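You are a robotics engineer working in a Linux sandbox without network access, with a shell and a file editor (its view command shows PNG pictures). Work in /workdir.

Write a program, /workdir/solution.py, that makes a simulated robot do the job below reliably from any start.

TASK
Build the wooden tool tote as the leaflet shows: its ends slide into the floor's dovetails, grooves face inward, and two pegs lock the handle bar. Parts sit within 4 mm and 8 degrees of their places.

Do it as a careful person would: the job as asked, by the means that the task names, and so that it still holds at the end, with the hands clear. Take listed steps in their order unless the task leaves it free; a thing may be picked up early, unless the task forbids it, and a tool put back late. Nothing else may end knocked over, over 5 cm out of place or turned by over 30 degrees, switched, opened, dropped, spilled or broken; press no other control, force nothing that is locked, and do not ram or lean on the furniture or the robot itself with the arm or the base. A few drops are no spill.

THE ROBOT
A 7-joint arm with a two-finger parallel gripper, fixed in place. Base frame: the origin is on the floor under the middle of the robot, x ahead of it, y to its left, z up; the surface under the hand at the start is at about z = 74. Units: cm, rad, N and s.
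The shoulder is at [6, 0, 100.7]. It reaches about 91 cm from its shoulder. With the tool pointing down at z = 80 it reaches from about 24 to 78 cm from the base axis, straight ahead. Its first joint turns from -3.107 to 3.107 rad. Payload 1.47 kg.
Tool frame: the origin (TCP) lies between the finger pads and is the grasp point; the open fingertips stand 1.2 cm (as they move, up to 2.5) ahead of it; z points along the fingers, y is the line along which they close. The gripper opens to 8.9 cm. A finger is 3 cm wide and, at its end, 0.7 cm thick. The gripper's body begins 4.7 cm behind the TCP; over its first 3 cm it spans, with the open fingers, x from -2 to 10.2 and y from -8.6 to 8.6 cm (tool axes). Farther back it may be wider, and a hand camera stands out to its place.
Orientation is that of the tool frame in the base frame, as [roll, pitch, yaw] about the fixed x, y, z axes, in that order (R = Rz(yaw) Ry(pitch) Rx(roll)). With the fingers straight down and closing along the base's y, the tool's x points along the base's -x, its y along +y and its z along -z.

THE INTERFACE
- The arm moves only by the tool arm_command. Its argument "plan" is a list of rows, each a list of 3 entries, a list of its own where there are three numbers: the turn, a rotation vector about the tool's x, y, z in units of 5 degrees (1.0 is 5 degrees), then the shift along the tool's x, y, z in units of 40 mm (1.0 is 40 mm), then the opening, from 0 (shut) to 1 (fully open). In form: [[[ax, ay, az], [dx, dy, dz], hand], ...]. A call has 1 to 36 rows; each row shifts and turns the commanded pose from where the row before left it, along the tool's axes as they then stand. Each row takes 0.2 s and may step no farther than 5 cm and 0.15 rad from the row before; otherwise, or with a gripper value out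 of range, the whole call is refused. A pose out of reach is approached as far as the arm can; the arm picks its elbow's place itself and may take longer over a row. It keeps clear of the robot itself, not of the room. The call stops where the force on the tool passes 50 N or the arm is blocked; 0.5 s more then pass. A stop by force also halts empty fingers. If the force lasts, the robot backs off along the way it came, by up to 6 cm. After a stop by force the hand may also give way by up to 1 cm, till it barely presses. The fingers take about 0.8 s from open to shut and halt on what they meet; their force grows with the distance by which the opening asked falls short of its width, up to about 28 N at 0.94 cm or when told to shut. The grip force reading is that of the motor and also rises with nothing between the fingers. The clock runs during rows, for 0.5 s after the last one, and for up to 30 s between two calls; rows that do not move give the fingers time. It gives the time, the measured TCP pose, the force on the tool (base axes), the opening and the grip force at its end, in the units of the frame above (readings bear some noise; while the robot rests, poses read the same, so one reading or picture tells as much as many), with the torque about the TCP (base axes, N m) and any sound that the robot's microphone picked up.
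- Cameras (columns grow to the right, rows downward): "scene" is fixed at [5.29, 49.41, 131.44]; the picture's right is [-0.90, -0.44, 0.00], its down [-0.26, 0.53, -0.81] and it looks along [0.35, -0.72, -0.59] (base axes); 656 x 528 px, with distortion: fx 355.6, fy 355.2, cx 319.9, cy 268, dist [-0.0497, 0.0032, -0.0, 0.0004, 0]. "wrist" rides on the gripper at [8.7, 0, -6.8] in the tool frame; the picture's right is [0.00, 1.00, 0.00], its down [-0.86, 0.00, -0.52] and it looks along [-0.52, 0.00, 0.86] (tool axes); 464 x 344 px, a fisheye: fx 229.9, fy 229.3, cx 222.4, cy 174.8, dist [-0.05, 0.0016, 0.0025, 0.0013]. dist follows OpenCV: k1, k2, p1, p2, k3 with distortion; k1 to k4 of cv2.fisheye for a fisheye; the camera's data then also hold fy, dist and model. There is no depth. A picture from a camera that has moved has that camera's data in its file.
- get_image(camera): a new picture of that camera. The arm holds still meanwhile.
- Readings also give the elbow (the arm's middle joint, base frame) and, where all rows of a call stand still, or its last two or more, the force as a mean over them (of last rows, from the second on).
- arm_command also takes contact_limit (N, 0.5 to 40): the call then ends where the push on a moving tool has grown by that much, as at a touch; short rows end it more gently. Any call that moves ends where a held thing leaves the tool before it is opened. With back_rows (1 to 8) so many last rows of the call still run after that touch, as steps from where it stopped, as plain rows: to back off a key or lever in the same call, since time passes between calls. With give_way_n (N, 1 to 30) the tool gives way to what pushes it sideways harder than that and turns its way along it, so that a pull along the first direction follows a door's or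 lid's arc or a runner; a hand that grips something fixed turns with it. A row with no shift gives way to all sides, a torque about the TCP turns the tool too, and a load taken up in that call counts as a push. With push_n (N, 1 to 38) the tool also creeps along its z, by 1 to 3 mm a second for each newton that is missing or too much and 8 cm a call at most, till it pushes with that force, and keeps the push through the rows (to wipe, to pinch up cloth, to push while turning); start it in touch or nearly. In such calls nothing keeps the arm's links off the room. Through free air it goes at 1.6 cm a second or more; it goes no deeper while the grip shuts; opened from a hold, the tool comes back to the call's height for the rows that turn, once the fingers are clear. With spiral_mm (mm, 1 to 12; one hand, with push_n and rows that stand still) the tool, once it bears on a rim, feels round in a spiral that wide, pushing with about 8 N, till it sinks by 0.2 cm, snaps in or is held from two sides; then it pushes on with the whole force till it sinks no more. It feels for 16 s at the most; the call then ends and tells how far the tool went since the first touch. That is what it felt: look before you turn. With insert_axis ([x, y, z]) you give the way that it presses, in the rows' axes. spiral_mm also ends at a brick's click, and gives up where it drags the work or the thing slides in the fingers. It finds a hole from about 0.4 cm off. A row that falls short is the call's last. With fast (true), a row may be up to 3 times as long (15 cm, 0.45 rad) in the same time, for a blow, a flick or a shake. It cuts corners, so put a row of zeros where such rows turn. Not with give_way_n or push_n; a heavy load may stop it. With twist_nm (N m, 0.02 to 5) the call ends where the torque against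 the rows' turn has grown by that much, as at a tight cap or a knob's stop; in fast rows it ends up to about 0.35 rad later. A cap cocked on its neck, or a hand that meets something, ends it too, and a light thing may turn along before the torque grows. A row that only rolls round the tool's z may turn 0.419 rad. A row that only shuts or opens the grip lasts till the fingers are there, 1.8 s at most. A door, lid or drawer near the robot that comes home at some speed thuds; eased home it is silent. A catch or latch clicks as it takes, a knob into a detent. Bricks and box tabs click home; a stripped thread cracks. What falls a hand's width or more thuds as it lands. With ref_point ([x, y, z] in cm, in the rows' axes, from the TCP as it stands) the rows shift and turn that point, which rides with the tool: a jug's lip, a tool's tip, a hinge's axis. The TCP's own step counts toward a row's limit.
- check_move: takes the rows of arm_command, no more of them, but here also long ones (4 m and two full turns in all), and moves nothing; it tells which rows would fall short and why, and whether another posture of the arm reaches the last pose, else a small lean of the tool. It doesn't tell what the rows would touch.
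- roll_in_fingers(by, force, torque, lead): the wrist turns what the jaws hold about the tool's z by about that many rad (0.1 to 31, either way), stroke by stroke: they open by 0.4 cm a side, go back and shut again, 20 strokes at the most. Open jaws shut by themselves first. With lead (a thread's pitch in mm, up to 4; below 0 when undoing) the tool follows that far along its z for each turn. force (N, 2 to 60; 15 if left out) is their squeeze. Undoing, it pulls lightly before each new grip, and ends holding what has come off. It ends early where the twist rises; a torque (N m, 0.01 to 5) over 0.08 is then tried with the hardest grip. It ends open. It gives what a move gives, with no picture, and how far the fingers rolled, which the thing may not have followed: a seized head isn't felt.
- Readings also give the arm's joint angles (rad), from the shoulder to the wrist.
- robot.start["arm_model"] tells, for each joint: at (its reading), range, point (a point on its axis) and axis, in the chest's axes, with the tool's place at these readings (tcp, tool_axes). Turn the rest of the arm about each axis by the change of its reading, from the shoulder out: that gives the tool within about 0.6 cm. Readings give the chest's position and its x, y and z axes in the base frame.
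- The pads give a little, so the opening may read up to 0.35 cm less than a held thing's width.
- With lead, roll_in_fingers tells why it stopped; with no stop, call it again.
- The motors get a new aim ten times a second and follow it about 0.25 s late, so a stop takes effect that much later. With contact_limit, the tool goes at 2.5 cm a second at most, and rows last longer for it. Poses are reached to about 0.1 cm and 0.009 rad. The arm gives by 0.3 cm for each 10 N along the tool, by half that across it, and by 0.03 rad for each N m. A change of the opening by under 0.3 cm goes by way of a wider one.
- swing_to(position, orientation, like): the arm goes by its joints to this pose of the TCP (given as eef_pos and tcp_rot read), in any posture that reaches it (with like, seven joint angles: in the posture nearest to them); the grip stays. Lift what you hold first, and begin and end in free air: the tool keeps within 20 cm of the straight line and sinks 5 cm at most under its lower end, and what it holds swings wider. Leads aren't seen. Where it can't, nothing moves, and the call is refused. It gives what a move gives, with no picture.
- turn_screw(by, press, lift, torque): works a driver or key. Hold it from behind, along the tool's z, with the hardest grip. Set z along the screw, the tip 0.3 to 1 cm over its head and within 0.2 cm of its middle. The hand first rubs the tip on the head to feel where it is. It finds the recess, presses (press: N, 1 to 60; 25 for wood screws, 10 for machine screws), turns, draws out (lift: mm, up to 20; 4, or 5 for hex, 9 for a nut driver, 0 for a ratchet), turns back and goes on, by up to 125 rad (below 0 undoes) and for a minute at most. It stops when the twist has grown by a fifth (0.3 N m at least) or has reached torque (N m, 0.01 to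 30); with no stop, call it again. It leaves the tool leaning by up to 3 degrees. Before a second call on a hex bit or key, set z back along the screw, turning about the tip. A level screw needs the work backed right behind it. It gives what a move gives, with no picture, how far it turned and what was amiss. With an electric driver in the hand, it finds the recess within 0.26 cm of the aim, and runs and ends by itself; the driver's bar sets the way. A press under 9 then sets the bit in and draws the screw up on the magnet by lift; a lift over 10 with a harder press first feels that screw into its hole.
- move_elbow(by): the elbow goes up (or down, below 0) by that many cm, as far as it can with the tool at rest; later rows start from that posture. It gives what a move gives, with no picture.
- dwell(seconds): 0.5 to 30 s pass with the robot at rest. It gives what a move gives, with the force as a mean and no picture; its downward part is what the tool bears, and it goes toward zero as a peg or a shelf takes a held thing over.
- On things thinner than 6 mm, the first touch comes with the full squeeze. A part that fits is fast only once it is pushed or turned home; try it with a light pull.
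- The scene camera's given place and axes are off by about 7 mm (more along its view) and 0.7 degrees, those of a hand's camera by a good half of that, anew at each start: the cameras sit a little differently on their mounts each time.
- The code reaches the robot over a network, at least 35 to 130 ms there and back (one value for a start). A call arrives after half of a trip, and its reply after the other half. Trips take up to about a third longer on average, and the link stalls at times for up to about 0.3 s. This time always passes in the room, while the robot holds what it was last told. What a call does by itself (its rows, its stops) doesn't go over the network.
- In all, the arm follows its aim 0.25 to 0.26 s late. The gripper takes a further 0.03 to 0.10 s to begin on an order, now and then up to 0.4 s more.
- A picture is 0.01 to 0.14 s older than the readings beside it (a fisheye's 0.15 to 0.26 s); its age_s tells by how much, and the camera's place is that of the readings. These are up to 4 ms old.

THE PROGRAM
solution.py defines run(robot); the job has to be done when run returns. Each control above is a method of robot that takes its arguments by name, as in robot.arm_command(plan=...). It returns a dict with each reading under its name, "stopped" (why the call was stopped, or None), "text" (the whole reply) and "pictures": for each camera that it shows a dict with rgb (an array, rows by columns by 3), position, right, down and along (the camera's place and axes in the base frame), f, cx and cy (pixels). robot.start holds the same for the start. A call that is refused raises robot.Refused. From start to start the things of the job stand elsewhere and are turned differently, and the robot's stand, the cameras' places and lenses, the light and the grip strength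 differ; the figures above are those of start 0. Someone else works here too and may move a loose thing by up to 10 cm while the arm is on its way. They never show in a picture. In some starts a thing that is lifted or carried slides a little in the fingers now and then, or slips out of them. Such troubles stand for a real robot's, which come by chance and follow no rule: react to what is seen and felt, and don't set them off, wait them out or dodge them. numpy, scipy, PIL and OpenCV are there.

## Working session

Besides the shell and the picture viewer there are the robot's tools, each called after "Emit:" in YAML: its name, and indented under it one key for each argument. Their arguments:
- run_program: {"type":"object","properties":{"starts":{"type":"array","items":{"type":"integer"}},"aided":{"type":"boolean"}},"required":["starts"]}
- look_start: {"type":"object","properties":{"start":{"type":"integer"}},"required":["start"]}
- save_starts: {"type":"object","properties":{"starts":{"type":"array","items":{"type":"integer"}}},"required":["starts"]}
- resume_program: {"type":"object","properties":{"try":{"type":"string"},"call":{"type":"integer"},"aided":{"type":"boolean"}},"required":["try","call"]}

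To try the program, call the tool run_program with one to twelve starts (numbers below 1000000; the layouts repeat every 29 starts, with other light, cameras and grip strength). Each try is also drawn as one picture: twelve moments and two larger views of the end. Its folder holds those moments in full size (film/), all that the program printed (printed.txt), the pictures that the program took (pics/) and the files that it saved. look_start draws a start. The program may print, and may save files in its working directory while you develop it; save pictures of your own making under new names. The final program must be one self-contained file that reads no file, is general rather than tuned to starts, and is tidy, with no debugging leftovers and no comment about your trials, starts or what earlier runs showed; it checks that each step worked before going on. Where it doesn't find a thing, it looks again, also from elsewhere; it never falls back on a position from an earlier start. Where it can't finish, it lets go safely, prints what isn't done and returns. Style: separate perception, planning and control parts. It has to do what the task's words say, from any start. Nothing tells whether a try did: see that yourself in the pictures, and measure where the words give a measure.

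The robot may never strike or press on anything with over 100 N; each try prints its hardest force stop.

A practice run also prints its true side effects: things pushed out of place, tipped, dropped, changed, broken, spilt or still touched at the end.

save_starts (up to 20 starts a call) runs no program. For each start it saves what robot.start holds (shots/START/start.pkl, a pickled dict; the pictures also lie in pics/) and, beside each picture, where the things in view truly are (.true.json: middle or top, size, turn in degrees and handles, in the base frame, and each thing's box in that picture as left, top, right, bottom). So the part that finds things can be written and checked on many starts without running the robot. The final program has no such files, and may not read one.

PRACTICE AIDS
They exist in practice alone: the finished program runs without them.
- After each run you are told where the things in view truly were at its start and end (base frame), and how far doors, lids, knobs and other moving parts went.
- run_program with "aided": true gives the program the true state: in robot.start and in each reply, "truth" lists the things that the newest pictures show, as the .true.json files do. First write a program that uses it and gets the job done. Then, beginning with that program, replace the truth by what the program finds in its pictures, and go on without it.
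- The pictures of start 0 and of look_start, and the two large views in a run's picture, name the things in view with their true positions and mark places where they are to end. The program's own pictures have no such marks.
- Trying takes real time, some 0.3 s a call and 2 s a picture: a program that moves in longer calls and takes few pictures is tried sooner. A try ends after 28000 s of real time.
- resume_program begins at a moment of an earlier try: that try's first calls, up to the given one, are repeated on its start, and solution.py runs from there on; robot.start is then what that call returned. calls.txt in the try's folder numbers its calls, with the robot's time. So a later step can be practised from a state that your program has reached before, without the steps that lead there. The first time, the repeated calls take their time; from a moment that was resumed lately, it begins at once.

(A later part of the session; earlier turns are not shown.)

```bash
cd /workdir; cat src/1_kit.py; cat src/3_control.py
```

```text
# ======================================================================================
# The kit and the hand
# ======================================================================================

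TABLE_Z = 74.0
BOARD_THICKNESS = 1.2
FLOOR_TOP = 1.8
SLOT_X = 11.5          # the dovetail slots, from the middle of the floor
TAIL_HEIGHT = 0.9
SHOULDER_Z = 6.6       # on an end: where its grooves open
GROOVE_Y = 5.61        # on an end: the middle of its grooves
GROOVE_FOOT_Z = 2.0
WINDOW_Z = (10.8, 13.1)
NOTCH_Z = 2.75         # on a side: where its tenons begin
DIVIDER_X = (-5.5, 0.0, 5.5)
PEG_HOLE_X = 12.8
PEG_SHANK = 3.3


def end_shape():
    """Upright on its tail, with the grooves towards -x."""
    def half(z):
        return 4.8 - 2.42 * (z - SHOULDER_Z) / (14.5 - SHOULDER_Z)

    def slab(z0, z1, y0=None):
        left = [-half(z) if y0 is None else y0 for z in (z0, z1)]
        return prism(0, -0.6, 0.6, [(left[0], z0), (half(z0), z0), (half(z1), z1), (left[1], z1)])

    tail = np.vstack([box(-0.45, 0.45, -4.55, 4.55, 0, 0), box(-0.3, 0.3, -4.9, 4.9, TAIL_HEIGHT, TAIL_HEIGHT)])
    return Shape([tail, box(-0.6, 0.6, -6.9, 6.9, TAIL_HEIGHT, GROOVE_FOOT_Z),
                  box(-0.6, 0.6, -5.04, 5.04, GROOVE_FOOT_Z, SHOULDER_Z),
                  slab(SHOULDER_Z, WINDOW_Z[0]), slab(WINDOW_Z[1], 14.5)]
                 + mirrored([box(-0.6, 0.6, 6.18, 6.9, GROOVE_FOOT_Z, SHOULDER_Z),
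                             box(0.0, 0.6, 5.04, 6.18, GROOVE_FOOT_Z, SHOULDER_Z),
                             slab(*WINDOW_Z, y0=1.075)], 1))


def side_shape():
    """Upright along x, with the grooves towards +y."""
    return Shape([box(-10.85, 10.85, -0.5, 0.1, 0, 7.2)]
                 + mirrored([box(10.85, 11.45, -0.5, 0.5, NOTCH_Z, 7.2), box(0.47, 5.03, 0.1, 0.5, 0, 7.2),
                             box(5.97, 10.85, 0.1, 0.5, 0, 7.2)], 0))


def bar_shape():
    """Along x about its middle, with the peg holes along z."""
    tip = np.vstack([box(13.6, 15.0, -1, 1, -1, 1), box(15.3, 15.3, -0.7, 0.7, -0.7, 0.7)])
    return Shape([box(-12, 12, -1, 1, -1, 1)] + mirrored([tip] + mirrored([box(12, 13.6, 0.57, 1, -1, 1)], 1), 0))


def floor_shape():
    middle = prism(1, -5, 5, [(-10.92, 0.87), (10.92, 0.87), (11.12, FLOOR_TOP), (-11.12, FLOOR_TOP)])
    lip = prism(1, -5, 5, [(12.08, 0.87), (14, 0.87), (14, FLOOR_TOP), (11.88, FLOOR_TOP)])
    return Shape([box(-14, 14, -5, 5, 0, 0.87), middle] + mirrored([lip], 0))


END, SIDE, BAR, FLOOR = end_shape(), side_shape(), bar_shape(), floor_shape()
DIVIDER = Shape([box(-0.4, 0.4, -5.45, 5.45, 0, 5.67)])
PEG = Shape([box(-0.58, 0.58, -0.41, 0.41, 0, PEG_SHANK), box(-0.58, 0.58, -1.18, 1.18, PEG_SHANK, 4.97)])

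# Where the board's racks hold the parts.
RACKS = {
    "first end": (END, shift(-20, -7)),
    "second end": (END, shift(-26.8, -7) @ turn("z", 180)),
    "first side": (SIDE, shift(27, -6.3) @ turn("z", 180)),
    "second side": (SIDE, shift(27, -12.5)),
    "first divider": (DIVIDER, shift(-22.5, 8.5)),
    "second divider": (DIVIDER, shift(-30, 8.5)),
    "third divider": (DIVIDER, shift(-33.5, -7)),
    "handle bar": (BAR, shift(0, 11.8, 2.2)),
    "first peg": (PEG, shift(25, 6, 0.4)),
    "second peg": (PEG, shift(31, 6, 0.4)),
}


def fittings_shape():
    """The stops, rests and rails that are fixed to the board."""
    rails = {END: mirrored([box(0.68, 1.46, -3.5, 3.5, 0, 2.4)], 0),
             SIDE: mirrored([box(-4.5, 4.5, 0.58, 1.36, 0, 2.2)], 1),
             DIVIDER: mirrored([box(0.48, 1.26, -3, 3, 0, 1.8)], 0)}
    stops = mirrored([box(12.4, 14, 5.08, 6.06, 0, 0.7)], 1) + [box(14.08, 15.05, -3.5, 3.5, 0, 0.7)]
    peg_block = [box(23, 33, 4.8, 5.48, 0, 2.4), box(23, 33, 6.52, 7.2, 0, 2.4), box(23, 33, 5.48, 6.52, 0, 0.4)]
    peg_block += [box(x0, x1, 5.48, 6.52, 0.4, 2.4) for x0, x1 in ((23, 24.3), (25.7, 30.3), (31.7, 33))]
    return Shape(mirrored(stops + [box(8.4, 9.6, 10, 13.6, 0, 1.2)], 0) + peg_block
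                 + [apply(T, rail) for shape, T in RACKS.values() for rail in rails.get(shape, [])])


FITTINGS = fittings_shape()
BOARD = Shape([box(-39, 39, -15, 15, -BOARD_THICKNESS, 0)], gap=0.5)

LEAFLET_SPACE = Solid([prism(0, -38, 38, [(16.6, -BOARD_THICKNESS), (30, 25), (45, 25), (45, -BOARD_THICKNESS)])])

FULL_OPENING = 8.92
CAMERA_MOUNT = pose((8.66, 0, -6.76), Rotation.from_euler("zy", (90, -31.15), degrees=True).as_matrix())


def fingertip_lead(opening):
    """How far the fingertips stand ahead of the TCP."""
    return -2.98 + np.sqrt(5.5 ** 2 - (opening / 2 - 0.9) ** 2)


@functools.lru_cache(maxsize=None)
def hand_shape(opening, with_camera=True):
    """Fingers, knuckles, body and camera in the tool frame."""
    y, tip = opening / 2, fingertip_lead(opening)
    swing = np.arcsin((y - 0.9) / 5.5) + 0.49
    elbow = np.array([3.5, -9.0]) + 5.5 * np.array([np.sin(swing), np.cos(swing)])
    blade = prism(0, -1.6, 1.6, [(y, tip), (y + 0.7, tip), (y + 1.2, tip - 1.8), (y + 1.2, tip - 3.8), (y, tip - 3.8)])
    bracket = prism(0, -1.3, 1.3, [(y, tip - 3.8), (y + 1.6, tip - 3.8), (y + 3.3, tip - 5.9), (y + 3.3, tip - 6.8),
                                   (1.4, -7.5), (y, tip - 5.2)])
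    knuckle = prism(0, -0.65, 0.65, [(y + 2.6, tip - 5.6), elbow + (0, 0.3), elbow - (0, 0.5), (3.5, -9.6)])
    body = np.vstack([box(-2, 2, -4.4, 4.4, -4.7, -4.7), box(-2.2, 2.2, -5.3, 5.3, -5.6, -5.6),
                      box(-3.6, 3.6, -4.6, 4.6, -14.5, -14.5)])
    motor, wrist = box(-5.8, -3, -1.8, 1.8, -12.2, -8), box(-3.9, 3.9, -3.9, 3.9, -26, -14.5)
    pieces = mirrored([blade, bracket, knuckle], 1) + [body, motor, wrist]
    if with_camera:
        pieces += [apply(CAMERA_MOUNT, box(-1.8, 1.8, -1.4, 1.4, -2.5, 0)),
                   np.vstack([box(8.6, 9.4, -0.7, 0.7, -8.4, -8.4), box(3.4, 4.4, -0.7, 0.7, -13, -13)])]
    return Shape(pieces, gap=0.6)



# ======================================================================================
# Control
# ======================================================================================

class Slipped(Trouble):
    """The held part has left the fingers."""


class Arm:
    """Moves the tool along straight legs and keeps track of the pose that it was told to hold.

    A leg is a goal pose and the length of the steps towards it; a step takes 0.2 s.
    """

    def __init__(self, robot):
        self.robot = robot
        self._note(robot.start)
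        self.aim = self.tool
        self.hand = min(self.opening / FULL_OPENING, 1.0)
        self.holding = False

    def _note(self, reply):
        self.reply = reply
        self.tool = pose(reply["eef_pos"], Rotation.from_euler("xyz", reply["tcp_rot"]).as_matrix())
        self.opening = reply["width"]
        self.settled = False

    def _aims(self, legs):
        aims = [self.aim]
        for goal, step in legs:
            start = aims[-1]
            way = to_vector(inverse(start) @ goal)
            count = max(np.linalg.norm(way[:3]) / step, np.linalg.norm(way[3:]) / min(0.14, 0.045 * step), 1)
            aims += [between(start, goal, share) for share in np.linspace(0, 1, int(np.ceil(count)) + 1)[1:]]
        return aims

    def _send(self, aims, **options):
        steps = [to_vector(inverse(a) @ b) for a, b in zip(aims, aims[1:])]
        plan = [[(s[3:] / np.radians(5)).tolist(), (s[:3] / 4).tolist(), self.hand] for s in steps]
        self._note(self.robot.arm_command(plan=plan, **options))
        self.aim = aims[-1]
        self.settled = not self.reply["stopped"] and gap(aims[-2], aims[-1]) < 0.1
        if "push_n" in options:
            self.aim = self.tool
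        elif self.reply["stopped"]:
            passed = [between(a, b, share) for a, b in zip(aims, aims[1:]) for share in np.linspace(0, 1, 11)]
            self.aim = min(passed, key=lambda T: gap(T, self.tool))
            if gap(self.aim, self.tool) > 0.4:
                self.aim = self.tool
        if self.holding and self.opening < 0.3:
            self.holding = False
            raise Slipped("it slipped out of the fingers")
        return not self.reply["stopped"]

    def attempt(self, *legs, **options):
        """Follows the legs; tells whether the tool got to their end."""
        aims = self._aims(legs)
        return all(self._send(aims[i:i + 37], **options) for i in range(0, len(aims) - 1, 36))

    def move(self, *legs, **options):
        if not self.attempt(*legs, **options):
            raise Trouble(f"the arm was stopped ({self.reply['stopped']})")

    def easing(self, goal, start=None, step=2.0):
        """Legs that reach the goal slowly, since the joints then come to rest nearest to their aims."""
        start = self.aim if start is None else start
        far = gap(start, goal)
        legs = [(between(goal, start, rest / far), s) for rest, s in ((1.2, step), (0.3, 0.3)) if far > 1.2 * rest]
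        return legs + [(goal, 0.06)]

    def trim(self):
        """Takes up part of the offset between the aim and the tool, which is in free air."""
        self.aim = between(self.aim, self.tool, 0.5)

    def feel_round(self, way, force, width):
        """Bears on a rim along a direction in the base frame and circles till the held part sinks."""
        self.attempt((self.aim, 1), push_n=force, spiral_mm=10 * width, insert_axis=(way @ self.aim[:3, :3]).tolist())

    def swing(self, goal, joints):
        angles = Rotation.from_matrix(goal[:3, :3]).as_euler("xyz")
        self._note(self.robot.swing_to(position=goal[:3, 3].tolist(), orientation=angles.tolist(), like=joints))
        self.aim = goal if gap(goal, self.tool) < 0.5 else self.tool

    def prepare_opening(self, width):
        """The fingers go to this width during the next move."""
        self.hand, self.holding = float(np.clip(width / FULL_OPENING, 0, 1)), False

    def set_opening(self, width):
        self.prepare_opening(width)
        self.attempt((self.aim, 1))

    def picture(self, camera):
        if not self.settled:
            self._note(self.robot.dwell(seconds=0.5))
            self.settled = True
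        return self.robot.get_image(camera=camera)["pictures"][camera]
```

```bash
cd /workdir; cat src/2_perception.py
```

```text
# ======================================================================================
# Perception
# ======================================================================================

# How far a frame may be off, as three shifts and three turns in its own axes.
ANYHOW = (0.7, 0.7, 0.7, 0.1, 0.1, 0.1)
NUDGED = (0.3, 0.3, 0.03, 0.0005, 0.0005, 0.006)
STANDING = (0.3, 0.3, 0.004, 0.001, 0.001, 0.02)
SEATED = (0.15, 0.15, 0.15, 0.01, 0.01, 0.01)
TILTED = (0.1, 0.08, 0.02, 0.003, 0.05, 0.003)
IN_STOPS = (0.04, 0.04, 0.004, 0.0005, 0.0005, 0.002)
IN_PLAY = (0.06, 0.06, 0.02, 0.003, 0.003, 0.002)
HELD_FAST = (0.03, 0.03, 0.02, 0.002, 0.002, 0.002)
SLID = (0.2, 0.03, 0.6, 0.002, 0.06, 0.002)

LINE_WORTH = 3.0       # the points along one straight edge err together, so they count as this many at most


# The share of a body's edges that pictures confirm, and the amount confirmed less twice the amount denied.
Support = collections.namedtuple("Support", "share balance")


class Frame:
    """A pose given in a parent frame, and the shape that stands there, if any."""

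    def __init__(self, T, parent=None, shape=None, name=""):
        self.T, self.parent, self.shape, self.name = T, parent, shape, name

    def chain(self):
        return (self.parent.chain() if self.parent else []) + [self]

    def world(self):
        return self.parent.world() @ self.T if self.parent else self.T

    def attach(self, parent):
        self.T, self.parent = inverse(parent.world()) @ self.world(), parent


class Camera(Frame):
    """A camera's frame, and by how many pixels its bright patches spread into dark ones."""
    spread = 0.0


def camera_pose(picture):
    U, _, V = np.linalg.svd(np.array([picture["right"], picture["down"], picture["along"]]).T)
    return pose(picture["position"], U @ V)


class View:
    """One picture, with the frame of its camera and the hand as it then stood."""

    def __init__(self, picture, camera, tool, opening):
        self.camera, self.tool = camera, tool
        self.focal = np.array([picture["f"], picture["fy"]])
        self.centre = np.array([picture["cx"], picture["cy"]])
        self.dist = np.array(picture["dist"], float)
        self.fisheye = picture["model"] == "fisheye"
        self.hand = hand_shape(round(opening, 1), with_camera=not self.fisheye)
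        self.rgb = picture["rgb"].astype(np.float32)
        self.tone = 16 * np.sqrt(self.rgb + 4)
        self.size = np.array(self.rgb.shape[1::-1])
        self.woodness = self._woodness()

    def _woodness(self):
        """From 0 for grey, blue or green to 1 for the colours of wood."""
        red, green, blue = cv2.split(np.log(cv2.GaussianBlur(self.rgb, (0, 0), 0.8) + 6))
        warm, rosy = red - blue, red - green
        grey = (np.abs(warm) < 0.3) & (green > 3.6) & (green < 5.4)
        warm, rosy = warm - np.median(warm[grey]), rosy - np.median(rosy[grey])
        return np.clip((warm - 0.12) / 0.15, 0, 1) * np.clip(rosy / 0.06, 0, 1)

    def pixels(self, q):
        """Projects points given in the camera's frame."""
        k, r = self.dist, np.hypot(q[..., 0], q[..., 1]) + 1e-9
        if self.fisheye:
            t = np.minimum(np.arctan2(r, q[..., 2]), 1.5)
            bent = t * np.polyval([k[3], k[2], k[1], k[0], 1], t * t)
            return q[..., :2] * (bent / r)[..., None] * self.focal + self.centre
        z = np.maximum(q[..., 2], 0.5 * r)
        x, y = q[..., 0] / z, q[..., 1] / z
        r2 = x * x + y * y
        gain = np.polyval([k[4], k[1], k[0], 1], r2)
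        return np.stack([x * gain + 2 * k[2] * x * y + k[3] * (r2 + 2 * x * x),
                         y * gain + 2 * k[3] * x * y + k[2] * (r2 + 2 * y * y)], -1) * self.focal + self.centre

    def project(self, points):
        return self.pixels(apply(inverse(self.camera.world()), points))

    def covers(self, uv):
        inside = np.all((uv > 4) & (uv < self.size - 5), axis=-1)
        return inside & (np.linalg.norm(uv - self.centre, axis=-1) < 0.95 * self.focal[0]) if self.fisheye else inside

    def sample(self, image, uv):
        """The image at pixel positions, given as an array of rows, columns and 2."""
        return cv2.remap(image, uv.astype(np.float32), None, cv2.INTER_CUBIC, borderMode=cv2.BORDER_REPLICATE)

    def nearest(self, image, uv):
        at = np.clip(np.rint(uv).astype(int), 0, self.size - 1)
        return image[at[..., 1], at[..., 0]]


class Edges:
    """The edge points of one body that a view should show, and where it does show them."""

    def __init__(self, view, body, index):
        self.view, self.body = view, body
        self.points, self.lines = body.shape.points[index], body.shape.lines[index]
        T = body.world()
        self.uv = view.project(apply(T, self.points))
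        step = view.project(apply(T, self.points + body.shape.steps[index])) - self.uv
        self.along = unit(step)
        self.normal = self.along[:, ::-1] * (1, -1)
        self.weight = np.minimum(np.linalg.norm(step, axis=1) / 5, 1)
        self.seen = self.uv
        self.found = np.zeros(len(index), bool)

    def search(self, reach):
        """Finds the strongest step in colour across each edge, within so many pixels."""
        s = np.arange(-reach - 1, reach + 1.01, 0.5)
        line = self.uv[:, None] + s[:, None] * self.normal[:, None]
        profile = sum(self.view.sample(self.view.tone, line + o * self.along[:, None]) for o in (-1.3, 0, 1.3)) / 3
        change = profile[:, 2:] - profile[:, :-2]
        grey = change.mean(2, keepdims=True)
        g = np.linalg.norm(grey + 2 * (change - grey), axis=2)
        peaks = g[:, 1:-1] * (g[:, 1:-1] >= np.maximum(g[:, 2:], g[:, :-2]))
        i = (np.sqrt(peaks) * np.exp(-0.5 * (s[2:-2] / reach) ** 2)).argmax(1)
        rows = np.arange(len(g))
        a, b, c = g[rows, i], g[rows, i + 1], g[rows, i + 2]
        offset = s[i + 2] + np.clip(0.25 * (a - c) / np.minimum(a - 2 * b + c, -1e-6), -0.5, 0.5)
        light = (profile ** 2).mean(2)
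        after, before = light[rows, np.minimum(i + 6, len(s) - 1)], light[rows, np.maximum(i - 2, 0)]
        self.contrast = (after - before) / (after + before)
        self.seen = self.uv + (offset + self.view.camera.spread * self.contrast)[:, None] * self.normal
        self.found = peaks[rows, i] > 5
        self.strength = np.minimum(peaks[rows, i] / 15, 1)

    def misses(self):
        return ((self.view.project(apply(self.body.world(), self.points)) - self.seen) * self.normal).sum(1)

    def slopes(self, frame):
        """How the misses change with a small motion of the frame, in its own axes."""
        sign = (frame in self.body.chain()) - (frame in self.view.camera.chain())
        if not sign:
            return None
        F = frame.world()
        p = apply(self.body.world(), self.points)
        ahead = self.view.project(p[None] + 1e-3 * F[:3, :3].T[:, None]) - self.view.project(p)
        g = 1e3 * (ahead * self.normal).sum(2).T
        return sign * np.c_[g, np.cross(apply(inverse(F), p), g)]


class World:
    """What is known of the board, the parts and the cameras, and the means to match it with pictures."""

    def __init__(self):
        self.kit = Frame(shift(z=TABLE_Z + BOARD_THICKNESS))
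        self.tool = Frame(pose())
        self.grip = Frame(pose(), self.tool, name="grip")
        self.wrist_camera = Camera(CAMERA_MOUNT, self.tool)
        self.scene_camera = None
        self.board = Frame(pose(), self.kit, BOARD, "board")
        self.fittings = Frame(pose(), self.kit, FITTINGS, "fittings")
        self.floor = Frame(pose(), self.kit, FLOOR, "floor")
        self.parts = {name: Frame(T, self.kit, shape, name) for name, (shape, T) in RACKS.items()}
        self.missing = set()

    def bodies(self):
        return [b for b in (self.board, self.fittings, self.floor, *self.parts.values()) if b not in self.missing]

    def place_of(self, frame):
        """A frame's pose on the board."""
        return inverse(self.kit.T) @ frame.world()

    def room(self, without):
        """The free space that is left by the leaflet and by all known bodies but one."""
        solids = [(body.shape, self.place_of(body)) for body in self.bodies() if body is not without]
        return Room(-BOARD_THICKNESS, solids + [(LEAFLET_SPACE, pose())])

    def view(self, picture, tool, opening):
        if picture["model"] != "fisheye":
            self.scene_camera = self.scene_camera or Camera(camera_pose(picture))
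            return View(picture, self.scene_camera, tool, opening)
        finer_axes = camera_pose(picture)[:3, :3] @ CAMERA_MOUNT[:3, :3].T
        return View(picture, self.wrist_camera, pose(tool[:3, 3], finer_axes), opening)

    def in_sight(self, view, points, blockers):
        """Which points, given in the base frame, the view shows."""
        self.tool.T = view.tool
        eye = view.camera.world()[:3, 3]
        index = np.flatnonzero(view.covers(view.project(points)))
        for solid, T, grow in [(view.hand, view.tool, 0.12)] + [(b.shape, b.world(), -0.015) for b in blockers]:
            back = inverse(T)
            index = index[~solid.hides(apply(back, points[index]), apply(back, eye), grow)]
        return index

    def edges(self, view, bodies, reach):
        """Looks for the bodies' edges near where they should be."""
        self.tool.T = view.tool
        result = []
        for body in bodies:
            index = self.in_sight(view, apply(body.world(), body.shape.points), self.bodies())
            if len(index):
                result.append(Edges(view, body, index))
                result[-1].search(reach)
        if result and reach <= 3:
            self._mute_crowded(result)
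        return result

    @staticmethod
    def _mute_crowded(edges):
        """Edges that run side by side within a few pixels blur into one."""
        uv, normal = np.vstack([e.uv for e in edges]), np.vstack([e.normal for e in edges])
        i, j = cKDTree(uv).query_pairs(4.0, output_type="ndarray").T
        apart = np.abs(((uv[i] - uv[j]) * normal[i]).sum(1))
        close = (apart > 0.4) & (apart < 2.5) & (np.abs((normal[i] * normal[j]).sum(1)) > 0.9)
        scale = np.ones(len(uv))
        scale[np.r_[i[close], j[close]]] = 0.1
        for e, part in zip(edges, np.split(scale, np.cumsum([len(e.uv) for e in edges])[:-1])):
            e.weight = e.weight * part

    def fit(self, views, free, bodies=None, reaches=(6, 3, 2), expected=None):
        """Moves the free frames till the bodies' edges lie on those in the views.

        free gives each frame's uncertainty about its expected pose: three shifts and three turns in
        its own axes. Returns the support that the views give to each body.
        """
        frames = list(free)
        prior = [(expected or {}).get(f, f.T) for f in frames]
        stiffness = 1 / np.concatenate([free[f] for f in frames]) ** 2
        for reach in reaches:
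            matches = [e for view in views for e in self.edges(view, bodies or self.bodies(), reach)]
            rows = [self._equations(e, frames) for e in matches]
            if not rows:
                break
            J, miss, weight = (np.concatenate(column) for column in zip(*rows))
            away = np.concatenate([to_vector(inverse(T) @ f.T) for T, f in zip(prior, frames)])
            step = np.zeros(len(away))
            for softness in np.geomspace(reach / 2, reach / 5, 8):
                w = weight / (1 + ((miss + J @ step) / softness) ** 2) / 0.6 ** 2
                step = -np.linalg.solve((J.T * w) @ J + np.diag(stiffness), (J.T * w) @ miss + stiffness * away)
            for f, change in zip(frames, step.reshape(-1, 6)):
                f.T = f.T @ from_vector(change)
        return self._support(matches)

    def _equations(self, edges, frames):
        self.tool.T = edges.view.tool
        slopes = [edges.slopes(f) for f in frames]
        J = np.hstack([np.zeros((len(edges.uv), 6)) if s is None else s for s in slopes])
        weight = edges.weight * edges.found * edges.strength
        shared_error = np.bincount(edges.lines, weight)[edges.lines] / LINE_WORTH
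        return J, edges.misses(), weight / (1 + shared_error)

    def _support(self, matches):
        totals = {}
        for e in matches:
            self.tool.T = e.view.tool
            good = e.found & (np.abs(e.misses()) < 1.0)
            totals[e.body] = totals.get(e.body, 0) + np.array([e.weight @ good, e.weight.sum()])
        support = {body: Support(good / (total + 2), good - 2 * (total - good)) for body, (good, total) in totals.items()}
        return collections.defaultdict(lambda: Support(0.0, 0.0), support)

    def learn_spread(self, views):
        """Measures how far the camera of these views puts edges to their dark side."""
        matches = [e for view in views for e in self.edges(view, self.bodies(), 2)]
        shifted = total = 0.0
        for e in matches:
            self.tool.T = e.view.tool
            miss = e.misses()
            weight = e.weight * e.found * (np.abs(miss) < 1.2) * e.contrast
            shifted, total = shifted + weight @ miss, total + weight @ e.contrast
        views[0].camera.spread += shifted / (total + 5)

    def guess_kit(self, views):
        """The board's pose that best explains where the views show wood, and how well it does."""
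        heights, z = np.arange(0.6, 14, 1.8), self.kit.T[2, 3]

        def lattice(reach):
            axis = np.arange(-reach, reach + 1.0)
            return np.stack(np.meshgrid(heights, axis, axis, indexing="ij")[::-1], -1)

        cells = lattice(42)
        wooden = [b for b in self.bodies() if b is not self.board and b.shape is not BAR]
        distance = np.min([b.shape.distance(apply(inverse(b.T), cells)) for b in wooden], axis=0)
        wood = distance < 0.3
        bare = (distance > 1.5) & (BOARD.distance(cells) < 1)
        pattern = (wood / wood.sum() - bare / bare.sum()).astype(np.float32)

        room, evidence = lattice(120) + (0, 0, z), 0
        for view in views:
            self.tool.T = view.tool
            uv = view.project(room)
            evidence = evidence + (view.nearest(view.woodness, uv) - 0.3) * view.covers(uv) / len(views)
        evidence = evidence.astype(np.float32)

        def best_at(angle):
            M = cv2.getRotationMatrix2D((42, 42), -float(angle), 1)
            score = sum(cv2.matchTemplate(e, cv2.warpAffine(p, M, p.shape), cv2.TM_CCORR)
                        for e, p in zip(evidence, pattern))
            y, x = np.unravel_index(score.argmax(), score.shape)
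            return score[y, x], x - 78.0, y - 78.0, angle

        rough = max(best_at(angle) for angle in range(0, 360, 5))[3]
        score, x, y, angle = max(best_at(angle) for angle in rough + np.arange(-4, 4.1, 0.5))
        return score, shift(x, y, z) @ turn("z", angle)


class Clues:
    """What a view shows that no known body explains, mapped onto the board's plane as seen from the camera."""
    CORNER, PIXEL, SIZE, BINS = np.array([-56.0, -34.0]), 0.2, np.array([560, 340]), 8

    def __init__(self, world, view):
        plane = np.moveaxis(np.indices(self.SIZE), 0, -1) * self.PIXEL + self.CORNER
        plane = np.dstack([plane, np.zeros(self.SIZE)])
        rays = apply(world.kit.T, plane.reshape(-1, 3))

        def mask(index):
            return ndimage.binary_erosion(np.isin(np.arange(len(rays)), index).reshape(self.SIZE))

        in_view = mask(world.in_sight(view, rays, []))
        bare = mask(world.in_sight(view, rays, [body for body in world.bodies() if body is not world.board]))
        self.eye = world.place_of(view.camera)[:3, 3]
        uv = view.project(rays).reshape(*self.SIZE, 2)
        wood = 2 * view.nearest(view.woodness, uv) - 1
        self.wood = bare * np.where(BOARD.distance(plane) < 2, wood, np.minimum(wood, 0))

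        tone = view.sample(view.tone, uv)
        du, dv = (cv2.Sobel(tone, cv2.CV_32F, *order) / 4 for order in ((0, 1), (1, 0)))
        strength = np.minimum(np.sqrt((du ** 2 + dv ** 2).sum(2)) / 40, 1)
        direction = np.arctan2(2 * (du * dv).sum(2), (du ** 2 - dv ** 2).sum(2)) / 2 + np.pi / 2
        known = np.zeros((self.BINS, *self.SIZE), bool)
        for body in world.bodies():
            index = world.in_sight(view, apply(body.world(), body.shape.points), world.bodies())
            T, points, steps = world.place_of(body), body.shape.points[index], body.shape.steps[index]
            known[self._edge_cells(apply(T, points), apply(T, points + steps))] = True
        known = ndimage.maximum_filter(known, (3, 4, 4), mode="wrap")
        self.edges = np.array([strength * np.maximum(np.cos(2 * (direction - k * np.pi / self.BINS)), 0) ** 3
                               for k in range(self.BINS)]) * ~known
        self.edges = (ndimage.gaussian_filter(self.edges, (0, 0.8, 0.8)) - 0.15) * in_view * ~known

    def _spots(self, points):
        rays = points - self.eye
        return (self.eye[:2] + rays[..., :2] * self.eye[2] / np.maximum(-rays[..., 2:], 1) - self.CORNER) / self.PIXEL

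    def _cells(self, spots):
        return tuple(np.moveaxis(np.clip((spots + 0.5).astype(int), 0, self.SIZE - 1), -1, 0))

    def _edge_cells(self, points, next_points):
        spots = self._spots(points)
        step = self._spots(next_points) - spots
        bins = np.rint(np.arctan2(step[..., 1], step[..., 0]) * self.BINS / np.pi).astype(int) % self.BINS
        return (bins, *self._cells(spots))

    def wood_at(self, points):
        """1 where the view shows new wood, -1 where it shows none, 0 where it cannot tell."""
        return self.wood[self._cells(self._spots(points))]

    def scores(self, T, shape, surface):
        """How much of the new wood and the new edges a shape would account for at each of the poses."""
        eye = np.einsum("nji,nj->ni", T[:, :3, :3], self.eye - T[:, :3, 3])
        points, normals = surface
        area = np.maximum((unit(eye[:, None] - points) * normals).sum(-1), 0) / np.linalg.norm(normals, axis=1).sum()
        some = slice(None, None, max(1, len(shape.points) // 90))
        ends = shape.points[some], shape.points[some] + shape.steps[some]
        facing = np.einsum("npd,pfd->npf", eye[:, None] - ends[0], shape.faces[some]).max(-1) > 0
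        edges = self.edges[self._edge_cells(apply(T, ends[0]), apply(T, ends[1]))]
        return (self.wood_at(apply(T, points)) * area).sum(1) + (edges * facing).mean(1)


class Search:
    """Finds a missing part however it lies, given views and some poses that it had lately."""

    def __init__(self, world, part, views, trail):
        self.world, self.part, self.views, self.trail = world, part, views, np.array(trail)
        self.room = world.room(part)
        self.random = np.random.default_rng(len(views))
        self.surface = part.shape.surface(100)
        self.hull = np.vstack([self.surface[0], part.shape.corners[::3]])
        self.clues = [Clues(world, view) for view in views if view.fisheye]

    def _scores(self, T):
        afloat_or_sunk = np.maximum(np.abs(self.room.clearance(T, self.hull, order=0)) - 0.3, 0)
        return np.mean([c.scores(T, self.part.shape, self.surface) for c in self.clues], axis=0) - 0.04 * afloat_or_sunk

    def _guesses(self, count):
        """Resting poses at new wood or near the trail, turned as on the trail or with some face about level."""
        random, shape = self.random, self.part.shape
        cells = np.mgrid[-40:40:0.7, -19:17:0.7, 0.3:12:0.7].reshape(3, -1).T
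        odds = np.maximum(sum(c.wood_at(cells) for c in self.clues) - 1, 1e-6) ** 2
        at_wood = cells[random.choice(len(cells), count, p=odds / odds.sum())]
        trail = self.trail[random.integers(len(self.trail), size=count)]
        near_trail = apply(trail, [shape.middle])[:, 0] + random.normal(size=(count, 3)) * random.choice((1, 4), (count, 1))
        level = (Rotation.from_rotvec(np.outer(random.uniform(0, 2 * np.pi, count), (0, 0, 1)))
                 * Rotation.create_group("O")[random.integers(24, size=count)])
        kept, from_wood = random.random((2, count, 1)) < np.array([0.3, 0.5])[:, None, None]
        rotations = Rotation.from_quat(np.where(kept, Rotation.from_matrix(trail[:, :3, :3]).as_quat(), level.as_quat()))
        rotations = Rotation.from_rotvec(random.normal(size=(count, 3)) * random.choice((0.01, 0.1, 0.5), (count, 1))) * rotations
        anchors = np.where(from_wood, self.hull[random.integers(len(self.hull), size=count)], shape.middle)
        return self.room.lowered(poses(np.where(from_wood, at_wood, near_trail) - rotations.apply(anchors), rotations), self.hull)

    def _climb(self, T, tries=30):
        """Improves each pose by ever smaller random steps; returns them with the best first."""
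        shape, count = self.part.shape, len(T) * tries
        for size in np.geomspace(1, 0.06, 22):
            steps = self.random.normal(size=(count, 6)) * size * (self.random.random((count, 6)) < 0.5)
            steps[::tries] = 0
            moves = poses(steps[:, :3], Rotation.from_rotvec(steps[:, 3:] * 2.5 / shape.size.max()))
            trials = np.repeat(T, tries, axis=0) @ shift(*shape.middle) @ moves @ shift(*-shape.middle)
            scores = self._scores(trials).reshape(len(T), tries)
            T = trials[np.arange(len(T)) * tries + scores.argmax(1)]
        return T[np.argsort(-scores.max(1))]

    def _candidates(self):
        shape, guesses = self.part.shape, self._guesses(40000)
        scores = np.concatenate([self._scores(batch) for batch in np.split(guesses, 40)])
        flips = [pose()] + [shape.turned(axis, 180) for axis in "xyz"]
        found = []
        for T in self._climb(guesses[np.argsort(-scores)[:60]]):
            if len(found) < 20 and all(gap(T, other) > 1.5 for other in found):
                found += [T @ flip for flip in flips]
        return found + [T @ shape.turned("x", 90) for T in found[::4] if shape is BAR]

    def run(self, likely):
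        """Matches edges from the best candidates and the likely poses; keeps the best and tells if it convinces."""
        world, part = self.world, self.part
        part.parent = world.kit
        world.missing.discard(part)
        results = []
        for part.T in self._candidates() + likely:
            support = world.fit(self.views, {part: ANYHOW}, [part], (7, 4, 3, 2))[part]
            resting = abs(self.room.clearance(part.T, part.shape.skin)) < 0.35
            results.append((resting, support.balance, support.share, part.T))
        resting, balance, share, part.T = max(results, key=lambda result: result[:2])
        if not (resting and share > 0.7 and balance > 8):
            world.missing.add(part)
        return part not in world.missing
```

```bash
cd /workdir; cat src/4_planning.py
```

```text
# ======================================================================================
# Planning
# ======================================================================================

SHOULDER = np.array([6.0, 0.0, 100.7])
CLEAR_Z = 19.5         # at this height over the board the empty hand clears the tote
DOWN = np.array([0.0, 0.0, -1.0])
FINGER_PLAY = 1.3      # how much wider than a part the fingers open

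# Where the parts belong, in the floor's frame and in the leaflet's order.
SEATS = {
    "first end": shift(SLOT_X, 0, FLOOR_TOP - TAIL_HEIGHT),
    "second end": shift(-SLOT_X, 0, FLOOR_TOP - TAIL_HEIGHT) @ turn("z", 180),
    "first side": shift(0, GROOVE_Y, 0.3) @ turn("z", 180),
    "second side": shift(0, -GROOVE_Y, 0.3),
    "first divider": shift(5.5, 0, FLOOR_TOP),
    "second divider": shift(0, 0, FLOOR_TOP),
    "third divider": shift(-5.5, 0, FLOOR_TOP),
    "handle bar": shift(0, 0, 12.7),
    "first peg": shift(PEG_HOLE_X, 0, 13.7 - PEG_SHANK),
    "second peg": shift(-PEG_HOLE_X, 0, 13.7 - PEG_SHANK),
}
ENDS = ("first end", "second end")

# The parts that take each kind of part, and the height on it at which they first meet.
TAKERS = {SIDE: (ENDS, 7.2), DIVIDER: (("first side", "second side"), 5.6), BAR: (ENDS, 0.0),
          PEG: (("handle bar",), PEG_SHANK)}

# The half turns that leave a part the same.
SYMMETRIES = {END: "", SIDE: "", DIVIDER: "xyz", BAR: "xyz", PEG: "z"}

# How deep a part goes into its rack.
RACK_DEPTH = {END: 2.4, SIDE: 2.2, DIVIDER: 1.8, BAR: 0.0, PEG: 2.0}

# How the parts can be pinched: the axis across the fingers, the width, the points between the pads,
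# and whether that holds the part exactly enough to fit it.
PINCHES = {
    END: [(0, 1.2, [(0, 0, 10.3)], True), (0, 1.2, [(0, y, 3) for y in (-3.5, 3.5)], False),
          (1, 6.0, [(0, 0, 13.2)], False)],
    SIDE: [(1, 1.0, [(x, 0, z) for x in (-8, -2, 2, 8) for z in (1.8, 5.4)], True),
           (2, 7.2, [(x, 0, 3.6) for x in (-8, -2, 2, 8)], False)],
    DIVIDER: [(0, 0.8, [(0, y, z) for y in (-3.5, -2.5, 0, 2.5, 3.5) for z in (1.1, 4.57)], True),
              (2, 5.67, [(0, y, 2.83) for y in (-3.5, -2, 0, 2, 3.5)], False)],
    BAR: [(axis, 2.0, [(x, 0, 0) for x in (-9, -6, -3, 3, 6, 9)], True) for axis in (1, 2)],
    PEG: [(0, 1.16, [(0, 0, 4.75)], True), (0, 1.16, [(0, 0, 3.6)], False), (1, 2.36, [(0, 0, 4.3)], False)],
}


def downward(x, y, z, facing=90, lean=0):
    """A tool pose that points down, with the camera towards the heading `facing` and the fingers leaning that way."""
    return shift(x, y, z) @ turn("z", facing) @ turn("x", 180) @ turn("y", lean)


SURVEY_POSES = [downward(0, 0, 25), downward(-20, 0, 21, 90, 20), downward(-10, -2, 19.5, 10),
                downward(4, 0, 9, 0), downward(4, 0, 9, 90, -15), downward(2, 0, 9, 180), downward(22, -2, 19.5)]


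def lookout(azimuth):
    """A pose in the base frame, high over the table, from which to look for the board."""
    return turn("z", azimuth) @ downward(42, 0, TABLE_Z + 38, 0, 20)


def search_poses(near):
    """Rounds of tool poses from which to look for a part: around a point, over the whole board, then obliquely."""
    x, y = np.clip(near[0], -26, 26), np.clip(near[1], -10, 6)
    return [[downward(x + 11, y - 2, 23, 160, 20), downward(x, y - 7, 23, 90, 20), downward(x - 11, y - 2, 23, 20, 20)],
            [downward(u, -8, 27, 90, 25) for u in (-24, 0, 24)],
            [downward(x - 14, y - 8, 21, 45, 45), downward(x, y + 1, 21, 90, 0), downward(x + 14, y - 8, 21, 135, 45)]]


def ready_joints(goal):
    """A posture with the elbow up for a tool pose that points down."""
    azimuth = np.arctan2(*(goal[:2, 3] - SHOULDER[:2])[::-1])
    roll = (azimuth - np.radians(heading(goal)) + np.pi) % (2 * np.pi) - np.pi
    return [float(azimuth), -0.4, 0.0, 2.1, 0.0, 1.3, float(roll)]


def namings(shape):
    return [pose()] + [shape.turned(axis, 180) for axis in SYMMETRIES[shape]]


def seat_of(part, world):
    """Where the part belongs on the board, given how the parts that take it really stand."""
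    seat = world.floor.T @ SEATS[part.name]
    if part.shape not in TAKERS:
        return seat
    names, height = TAKERS[part.shape]
    joints = []
    for name in names:
        there, joint = SEATS[name], apply(SEATS[part.name], (0, 0, height))
        if len(names) == 2:
            across = np.argmax(np.abs(there[:2, 3]))
            joint[across] = there[across, 3]
        joints.append((apply(world.floor.T, joint), apply(world.place_of(world.parts[name]) @ inverse(there), joint)))
    planned, real = np.array(joints).transpose(1, 0, 2)
    span, offsets = planned[-1] - planned[0], real - planned
    yaw = np.cross(span, offsets[-1] - offsets[0])[2] / max(span @ span, 1)
    mean = offsets.mean(0) * {BAR: (0, 1, 0), PEG: (1, 1, 1)}.get(part.shape, (1, 1, 0))
    return shift(*mean) @ pose(seat[:3, 3], turn("z", np.degrees(yaw))[:3, :3] @ seat[:3, :3])


def misfit(part, seat, world):
    """The shift of the part's middle from a seat, and its turn in degrees."""
    T = min((world.place_of(part) @ naming for naming in namings(part.shape)), key=lambda T: gap(T, seat))
    return (apply(T, part.shape.middle) - apply(seat, part.shape.middle),
            np.degrees(np.linalg.norm(to_vector(inverse(seat) @ T)[3:])))


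class Joint:
    """A straight way by which a part goes to a goal. The rims are the distances from there at which it enters things."""

    def __init__(self, goal, way, rims, aside=(0, 0, 0)):
        self.goal, self.way, self.rims = goal, np.array(way, float), rims
        self.mouth = self.short_by(rims[0] + 0.8)
        self.start = shift(*aside) @ self.mouth

    def short_by(self, distance):
        return shift(*(-distance * self.way)) @ self.goal

    def left(self, T):
        return (self.goal[:3, 3] - T[:3, 3]) @ self.way

    def holds(self, T, point):
        """Whether a part at the pose has entered already, judged at a point given on the board."""
        on_way = self.short_by(self.left(T))
        off = apply(T @ inverse(on_way), point) - point
        turned = np.linalg.norm(to_vector(inverse(on_way) @ T)[3:])
        return -5 < self.left(T) < self.rims[0] and turned < 0.5 and np.linalg.norm(np.cross(off, self.way)) < 0.5

    def poses_from(self, left):
        return [self.short_by(distance) for distance in np.linspace(left, 0, 2 + int(abs(left) / 2))]


def joint_of(part, world, through=False):
    """The way into the part's seat. The bar goes in two strokes, with a new grip when it is half `through`."""
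    seat = seat_of(part, world)
    if part.shape is END:
        return Joint(shift(z=0.08) @ seat, world.floor.T[:3, 1], (9.9,), (0, 0, 1.4))
    if part.shape is BAR:
        line = shift(z=0.15) @ seat
        return Joint(line, -line[:3, 0], (4.4,)) if through else Joint(line @ shift(SLOT_X), -line[:3, 0], (15.9,), (1, 0, 0))
    if part.shape is PEG:
        return Joint(shift(z=1.65) @ seat, DOWN, (1.65,), (1.6 * np.sign(seat[0, 3]), 0, 0.7))
    return Joint(shift(z=0.1) @ seat, DOWN, (7.1, 4.35) if part.shape is SIDE else (5.6,))


def rack_joints(shape, room, on_end=False):
    """The ways into the free racks for a shape; a plate can also stand on end in them."""
    stances = [pose()]
    if on_end:
        stances = [shape.turned("xyz"[np.argmin(shape.size)], angle) for angle in (90, -90) if shape in (SIDE, DIVIDER)]
    joints = []
    for (kind, rack), stance, half_turn in itertools.product(RACKS.values(), stances, (0, 180)):
        if kind is shape and room.clearance(rack, [shape.middle]) > 0.3:
            lowest = apply(stance, shape.corners)[:, 2].min() - shape.low[2]
            goal = shift(z=0.1 - lowest) @ rack @ turn("z", half_turn) @ stance
            if room.clearance(goal, shape.skin) > -0.15:
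                joints.append(Joint(goal, DOWN, (RACK_DEPTH[shape],)))
    return joints


@functools.lru_cache(maxsize=None)
def grips_of(shape):
    """Tool poses in the part's frame, each with its width and whether it is fit for the joints."""
    grips = []
    for axis, width, points, exact in PINCHES[shape]:
        closing = [turn("z", -90), pose(), turn("x", 90)][axis]
        for point, angle, flip in itertools.product(points, range(0, 360, 15), (0, 180)):
            T = shift(*point) @ closing @ turn("y", angle) @ turn("z", flip) @ shift(z=1.2 - fingertip_lead(width))
            grips.append((T, width, exact))
    return grips


def tool_poses(c):
    """The poses for rows of position, facing and two tilts."""
    rotations = Rotation.from_rotvec(c[:, 3:4] * (0, 0, 1)) * Rotation.from_rotvec(np.c_[c[:, 4:], np.zeros(len(c))])
    return poses(c[:, :3], rotations * Rotation.from_rotvec((np.pi, 0, 0)))


def leg_poses(a, b, cm, rad):
    """Poses from one set of tool coordinates to another, at most so far apart."""
    count = max(np.linalg.norm(b[:3] - a[:3]) / cm, np.linalg.norm(b[3:] - a[3:]) / rad, 1)
    return tool_poses(np.linspace(a, b, int(np.ceil(count)) + 1)[1:])


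# A way to move a part: how its frame is renamed, the tool's pose in that frame, the width held,
# the shift from which the tool comes in, and the joint to which the part goes.
Move = collections.namedtuple("Move", "naming grip width run_up joint")


class Planner:
    """Chooses grips and ways for the hand that keep clear of all known things but the part to be moved."""
    MARGIN = 1.1

    def __init__(self, world, part=None):
        self.room, self.part = world.room(part), part
        self.place = part and world.place_of(part)
        self.shoulder = apply(inverse(world.kit.T), SHOULDER)

    def coordinates(self, T):
        """Position, facing and tilts of a tool pose. The facing is counted so that the wrist keeps off its stop."""
        R = Rotation.from_matrix(T[:3, :3] * (1, -1, -1))
        ahead = np.arctan2(*(T[:2, 3] - self.shoulder[:2])[::-1])
        facing = (2 * np.arctan2(*R.as_quat()[2:]) - ahead + np.pi) % (2 * np.pi) - np.pi + ahead
        return np.r_[T[:3, 3], facing, (Rotation.from_rotvec((0, 0, -facing)) * R).as_rotvec()[:2]]

    @staticmethod
    def _corners(path):
        """Poses along a path of tool coordinates; each corner comes twice, so that the arm does not cut it."""
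        legs = [leg_poses(a, b, np.inf, 0.6) for a, b in zip(path, path[1:]) if np.abs(a - b).max() > 1e-6]
        return [T for leg in legs for T in (*leg, leg[-1])]

    def overpass(self, start, goal, opening):
        """A way for the empty hand over everything."""
        a, b = self.coordinates(start), self.coordinates(goal)
        for z in np.arange(CLEAR_Z, 40, 2):
            high_a, high_b = (np.r_[c[:2], max(c[2], z), c[3:]] for c in (a, b))
            if self.room.clearance(leg_poses(high_a, high_b, 1.5, 0.1), hand_shape(opening).skin, 0).min() > 1.4:
                return self._corners([a, high_a, high_b, b])
        raise Trouble("there is no free way for the hand")

    def load(self, grip, width):
        """Points on the hand and on the held part, in the tool's frame."""
        return np.vstack([hand_shape(width).skin[::2], apply(inverse(grip), self.part.shape.skin)])

    def clear_above(self, T, load):
        """The tool pose raised till its load is clear of everything."""
        for rise in np.arange(0, 18, 0.25):
            if self.room.clearance(shift(z=rise) @ T, load, 0) > self.MARGIN:
                return shift(z=rise) @ T
        raise Trouble("there is no room above it")

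    def route(self, start, goal, load):
        """A free way for the loaded hand that is short and low, as poses after the start."""
        a, b = self.coordinates(start), self.coordinates(self.clear_above(goal, load))
        rises = (0, 1.5, 3, 5, 8, 11, 14, 18)
        stops = [tuple(a[:2]), tuple(b[:2]), *itertools.product(range(-32, 33, 8), (-11.5, -7, 0, 7, 11.5))]
        paths = np.array([[a, (*a[:2], za, *a[3:]), (a[0], y if square else a[1], za, *a[3:]), (x, y, za, *turned),
                           (x, y, zb, *turned), (*b[:2], zb, *b[3:]), b]
                          for za, zb, (x, y), turned, square in
                          itertools.product(a[2] + rises, b[2] + rises, stops, (a[3:], b[3:]), (False, True))])
        lengths = np.linalg.norm(np.diff(paths[..., :3], axis=1), axis=2)
        heights = (paths[:, 1:, 2] + paths[:, :-1, 2]) / 2 - min(a[2], b[2])
        costs = (lengths * (1 + 0.15 * heights) + 2 * (lengths > 0.01)).sum(1)

        @functools.lru_cache(maxsize=None)
        def free(p, q):
            return self.room.clearance(leg_poses(np.array(p), np.array(q), 0.9, 0.06), load, 0).min() > self.MARGIN - 0.3

        for path in paths[np.argsort(costs)]:
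            corners = [tuple(c) for c in path]
            if all(free(p, q) for p, q in zip(corners, corners[1:])):
                return self._corners(path)
        raise Trouble("there is no free way for it")

    def hand_fits(self, T, width):
        """For each of a stack of tool poses, whether the hand has room there, both shut on a width and opened."""
        skin = np.vstack([hand_shape(opening).skin for opening in (width, min(width + FINGER_PLAY, FULL_OPENING))])
        fingers = skin[:, 2] > -2
        return (self.room.clearance(T, skin[fingers]) > 0.12) & (self.room.clearance(T, skin[~fingers]) > 0.4)

    def _strain(self, T):
        """How awkward a tool pose is for the arm."""
        c = self.coordinates(T)
        ahead = np.arctan2(*(T[:2, 3] - self.shoulder[:2])[::-1])
        inward = max(-unit(T[:2, 3] - self.shoulder[:2]) @ T[:2, 2], 0)
        return c[4:] @ c[4:] + 0.01 * (c[3] - ahead) ** 4 + 0.3 * inward ** 2

    def _take(self, place, grip, width):
        """The grip, made shallower if the hand needs it, and the shift from which the tool comes in; or None."""
        shape, tool = self.part.shape, place @ grip
        up = unit(-DOWN - tool[2, 1] * tool[:3, 1]) if abs(tool[2, 1]) < 0.9 else -tool[:3, 2]
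        fits = self.hand_fits(np.array([shift(*(back * up)) @ tool for back in np.arange(21) * 0.1]), width)
        if not fits.any():
            return None
        tool = shift(*(0.1 * fits.argmax() * up)) @ tool
        grip, hand = inverse(place) @ tool, hand_shape(min(width + FINGER_PLAY, FULL_OPENING)).skin
        pad = np.mgrid[-1.4:1.5:0.2, 0:1, -2.9:0:0.2].reshape(3, -1).T + (0, 0, fingertip_lead(width))
        if (shape.distance(apply(grip, pad)) < 0).sum() * 0.04 < 0.3:
            return None
        run_ups = []
        for way in (up, -tool[:3, 2]):
            tools = np.array([shift(*(back * way)) @ tool for back in range(16)])
            apart = shape.distance(apply(inverse(place) @ tools, hand)).min(1)
            length = np.argmax(apart > 1.4)
            above = np.array([shift(z=rise) @ tools[length] for rise in (0, 2, 4, 7, 10)])
            if (length and apart[:length].min() > 0.15 and self.hand_fits(np.r_[tools[:length], above], width).all()
                    and shape.distance(apply(inverse(place) @ above, hand)).min() > 1):
                run_ups.append(length * way)
        return (grip, min(run_ups, key=np.linalg.norm)) if run_ups else None

    def moves(self, joints, exact_only, entered=False):
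        """The ways to take the part into one of the joints, the easiest first."""
        shape, options = self.part.shape, []
        for joint, naming, (grip, width, exact) in itertools.product(joints, namings(shape), grips_of(shape)):
            place = self.place @ naming
            tools = place @ grip, joint.goal @ grip
            if (exact or not exact_only) and max(T[2, 2] for T in tools) < 0.05:
                if not entered or np.trace(place[:3, :3].T @ joint.goal[:3, :3]) > 2.5:
                    lever = sum(np.linalg.norm((T[:3, :3] @ (apply(grip, (0, 0, 1.2)) - shape.middle))[:2])
                                for T in (place, joint.goal))
                    cost = sum(map(self._strain, tools)) + 0.02 * lever + 0.01 * gap(*tools)
                    options.append((cost + 0.5 * (shape is BAR and not tip_in_view(grip)), joint, naming, grip, width))
        for _, joint, naming, grip, width in sorted(options, key=lambda option: option[0])[:400]:
            place = self.place @ naming
            way_in = np.array(joint.poses_from(joint.left(place) if entered else joint.left(joint.mouth)))
            taken = self.hand_fits(shift(z=0.5) @ way_in[-1:] @ grip, width).all() and self._take(place, grip, width)
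            if taken and self.hand_fits(way_in @ taken[0], width).all():
                yield Move(naming, taken[0], width, taken[1], joint)

    def outline(self, move, start, entered):
        """The main tool poses of a move, to try whether the arm reaches them."""
        tool = self.place @ move.naming @ move.grip
        way = self.overpass(start, shift(*move.run_up) @ tool, move.width) + [tool]
        if not entered:
            load = self.load(move.grip, move.width)
            way += self.route(self.clear_above(tool, load), move.joint.start @ move.grip, load)
        return way + [move.joint.goal @ move.grip]


def tip_in_view(grip):
    """Whether the wrist camera sees the bar's leading tip with this grip."""
    x, y, z = apply(inverse(grip @ CAMERA_MOUNT), (BAR.low[0] - 1.5, 0, 1))
    return np.hypot(x, y) < 0.85 * z
```

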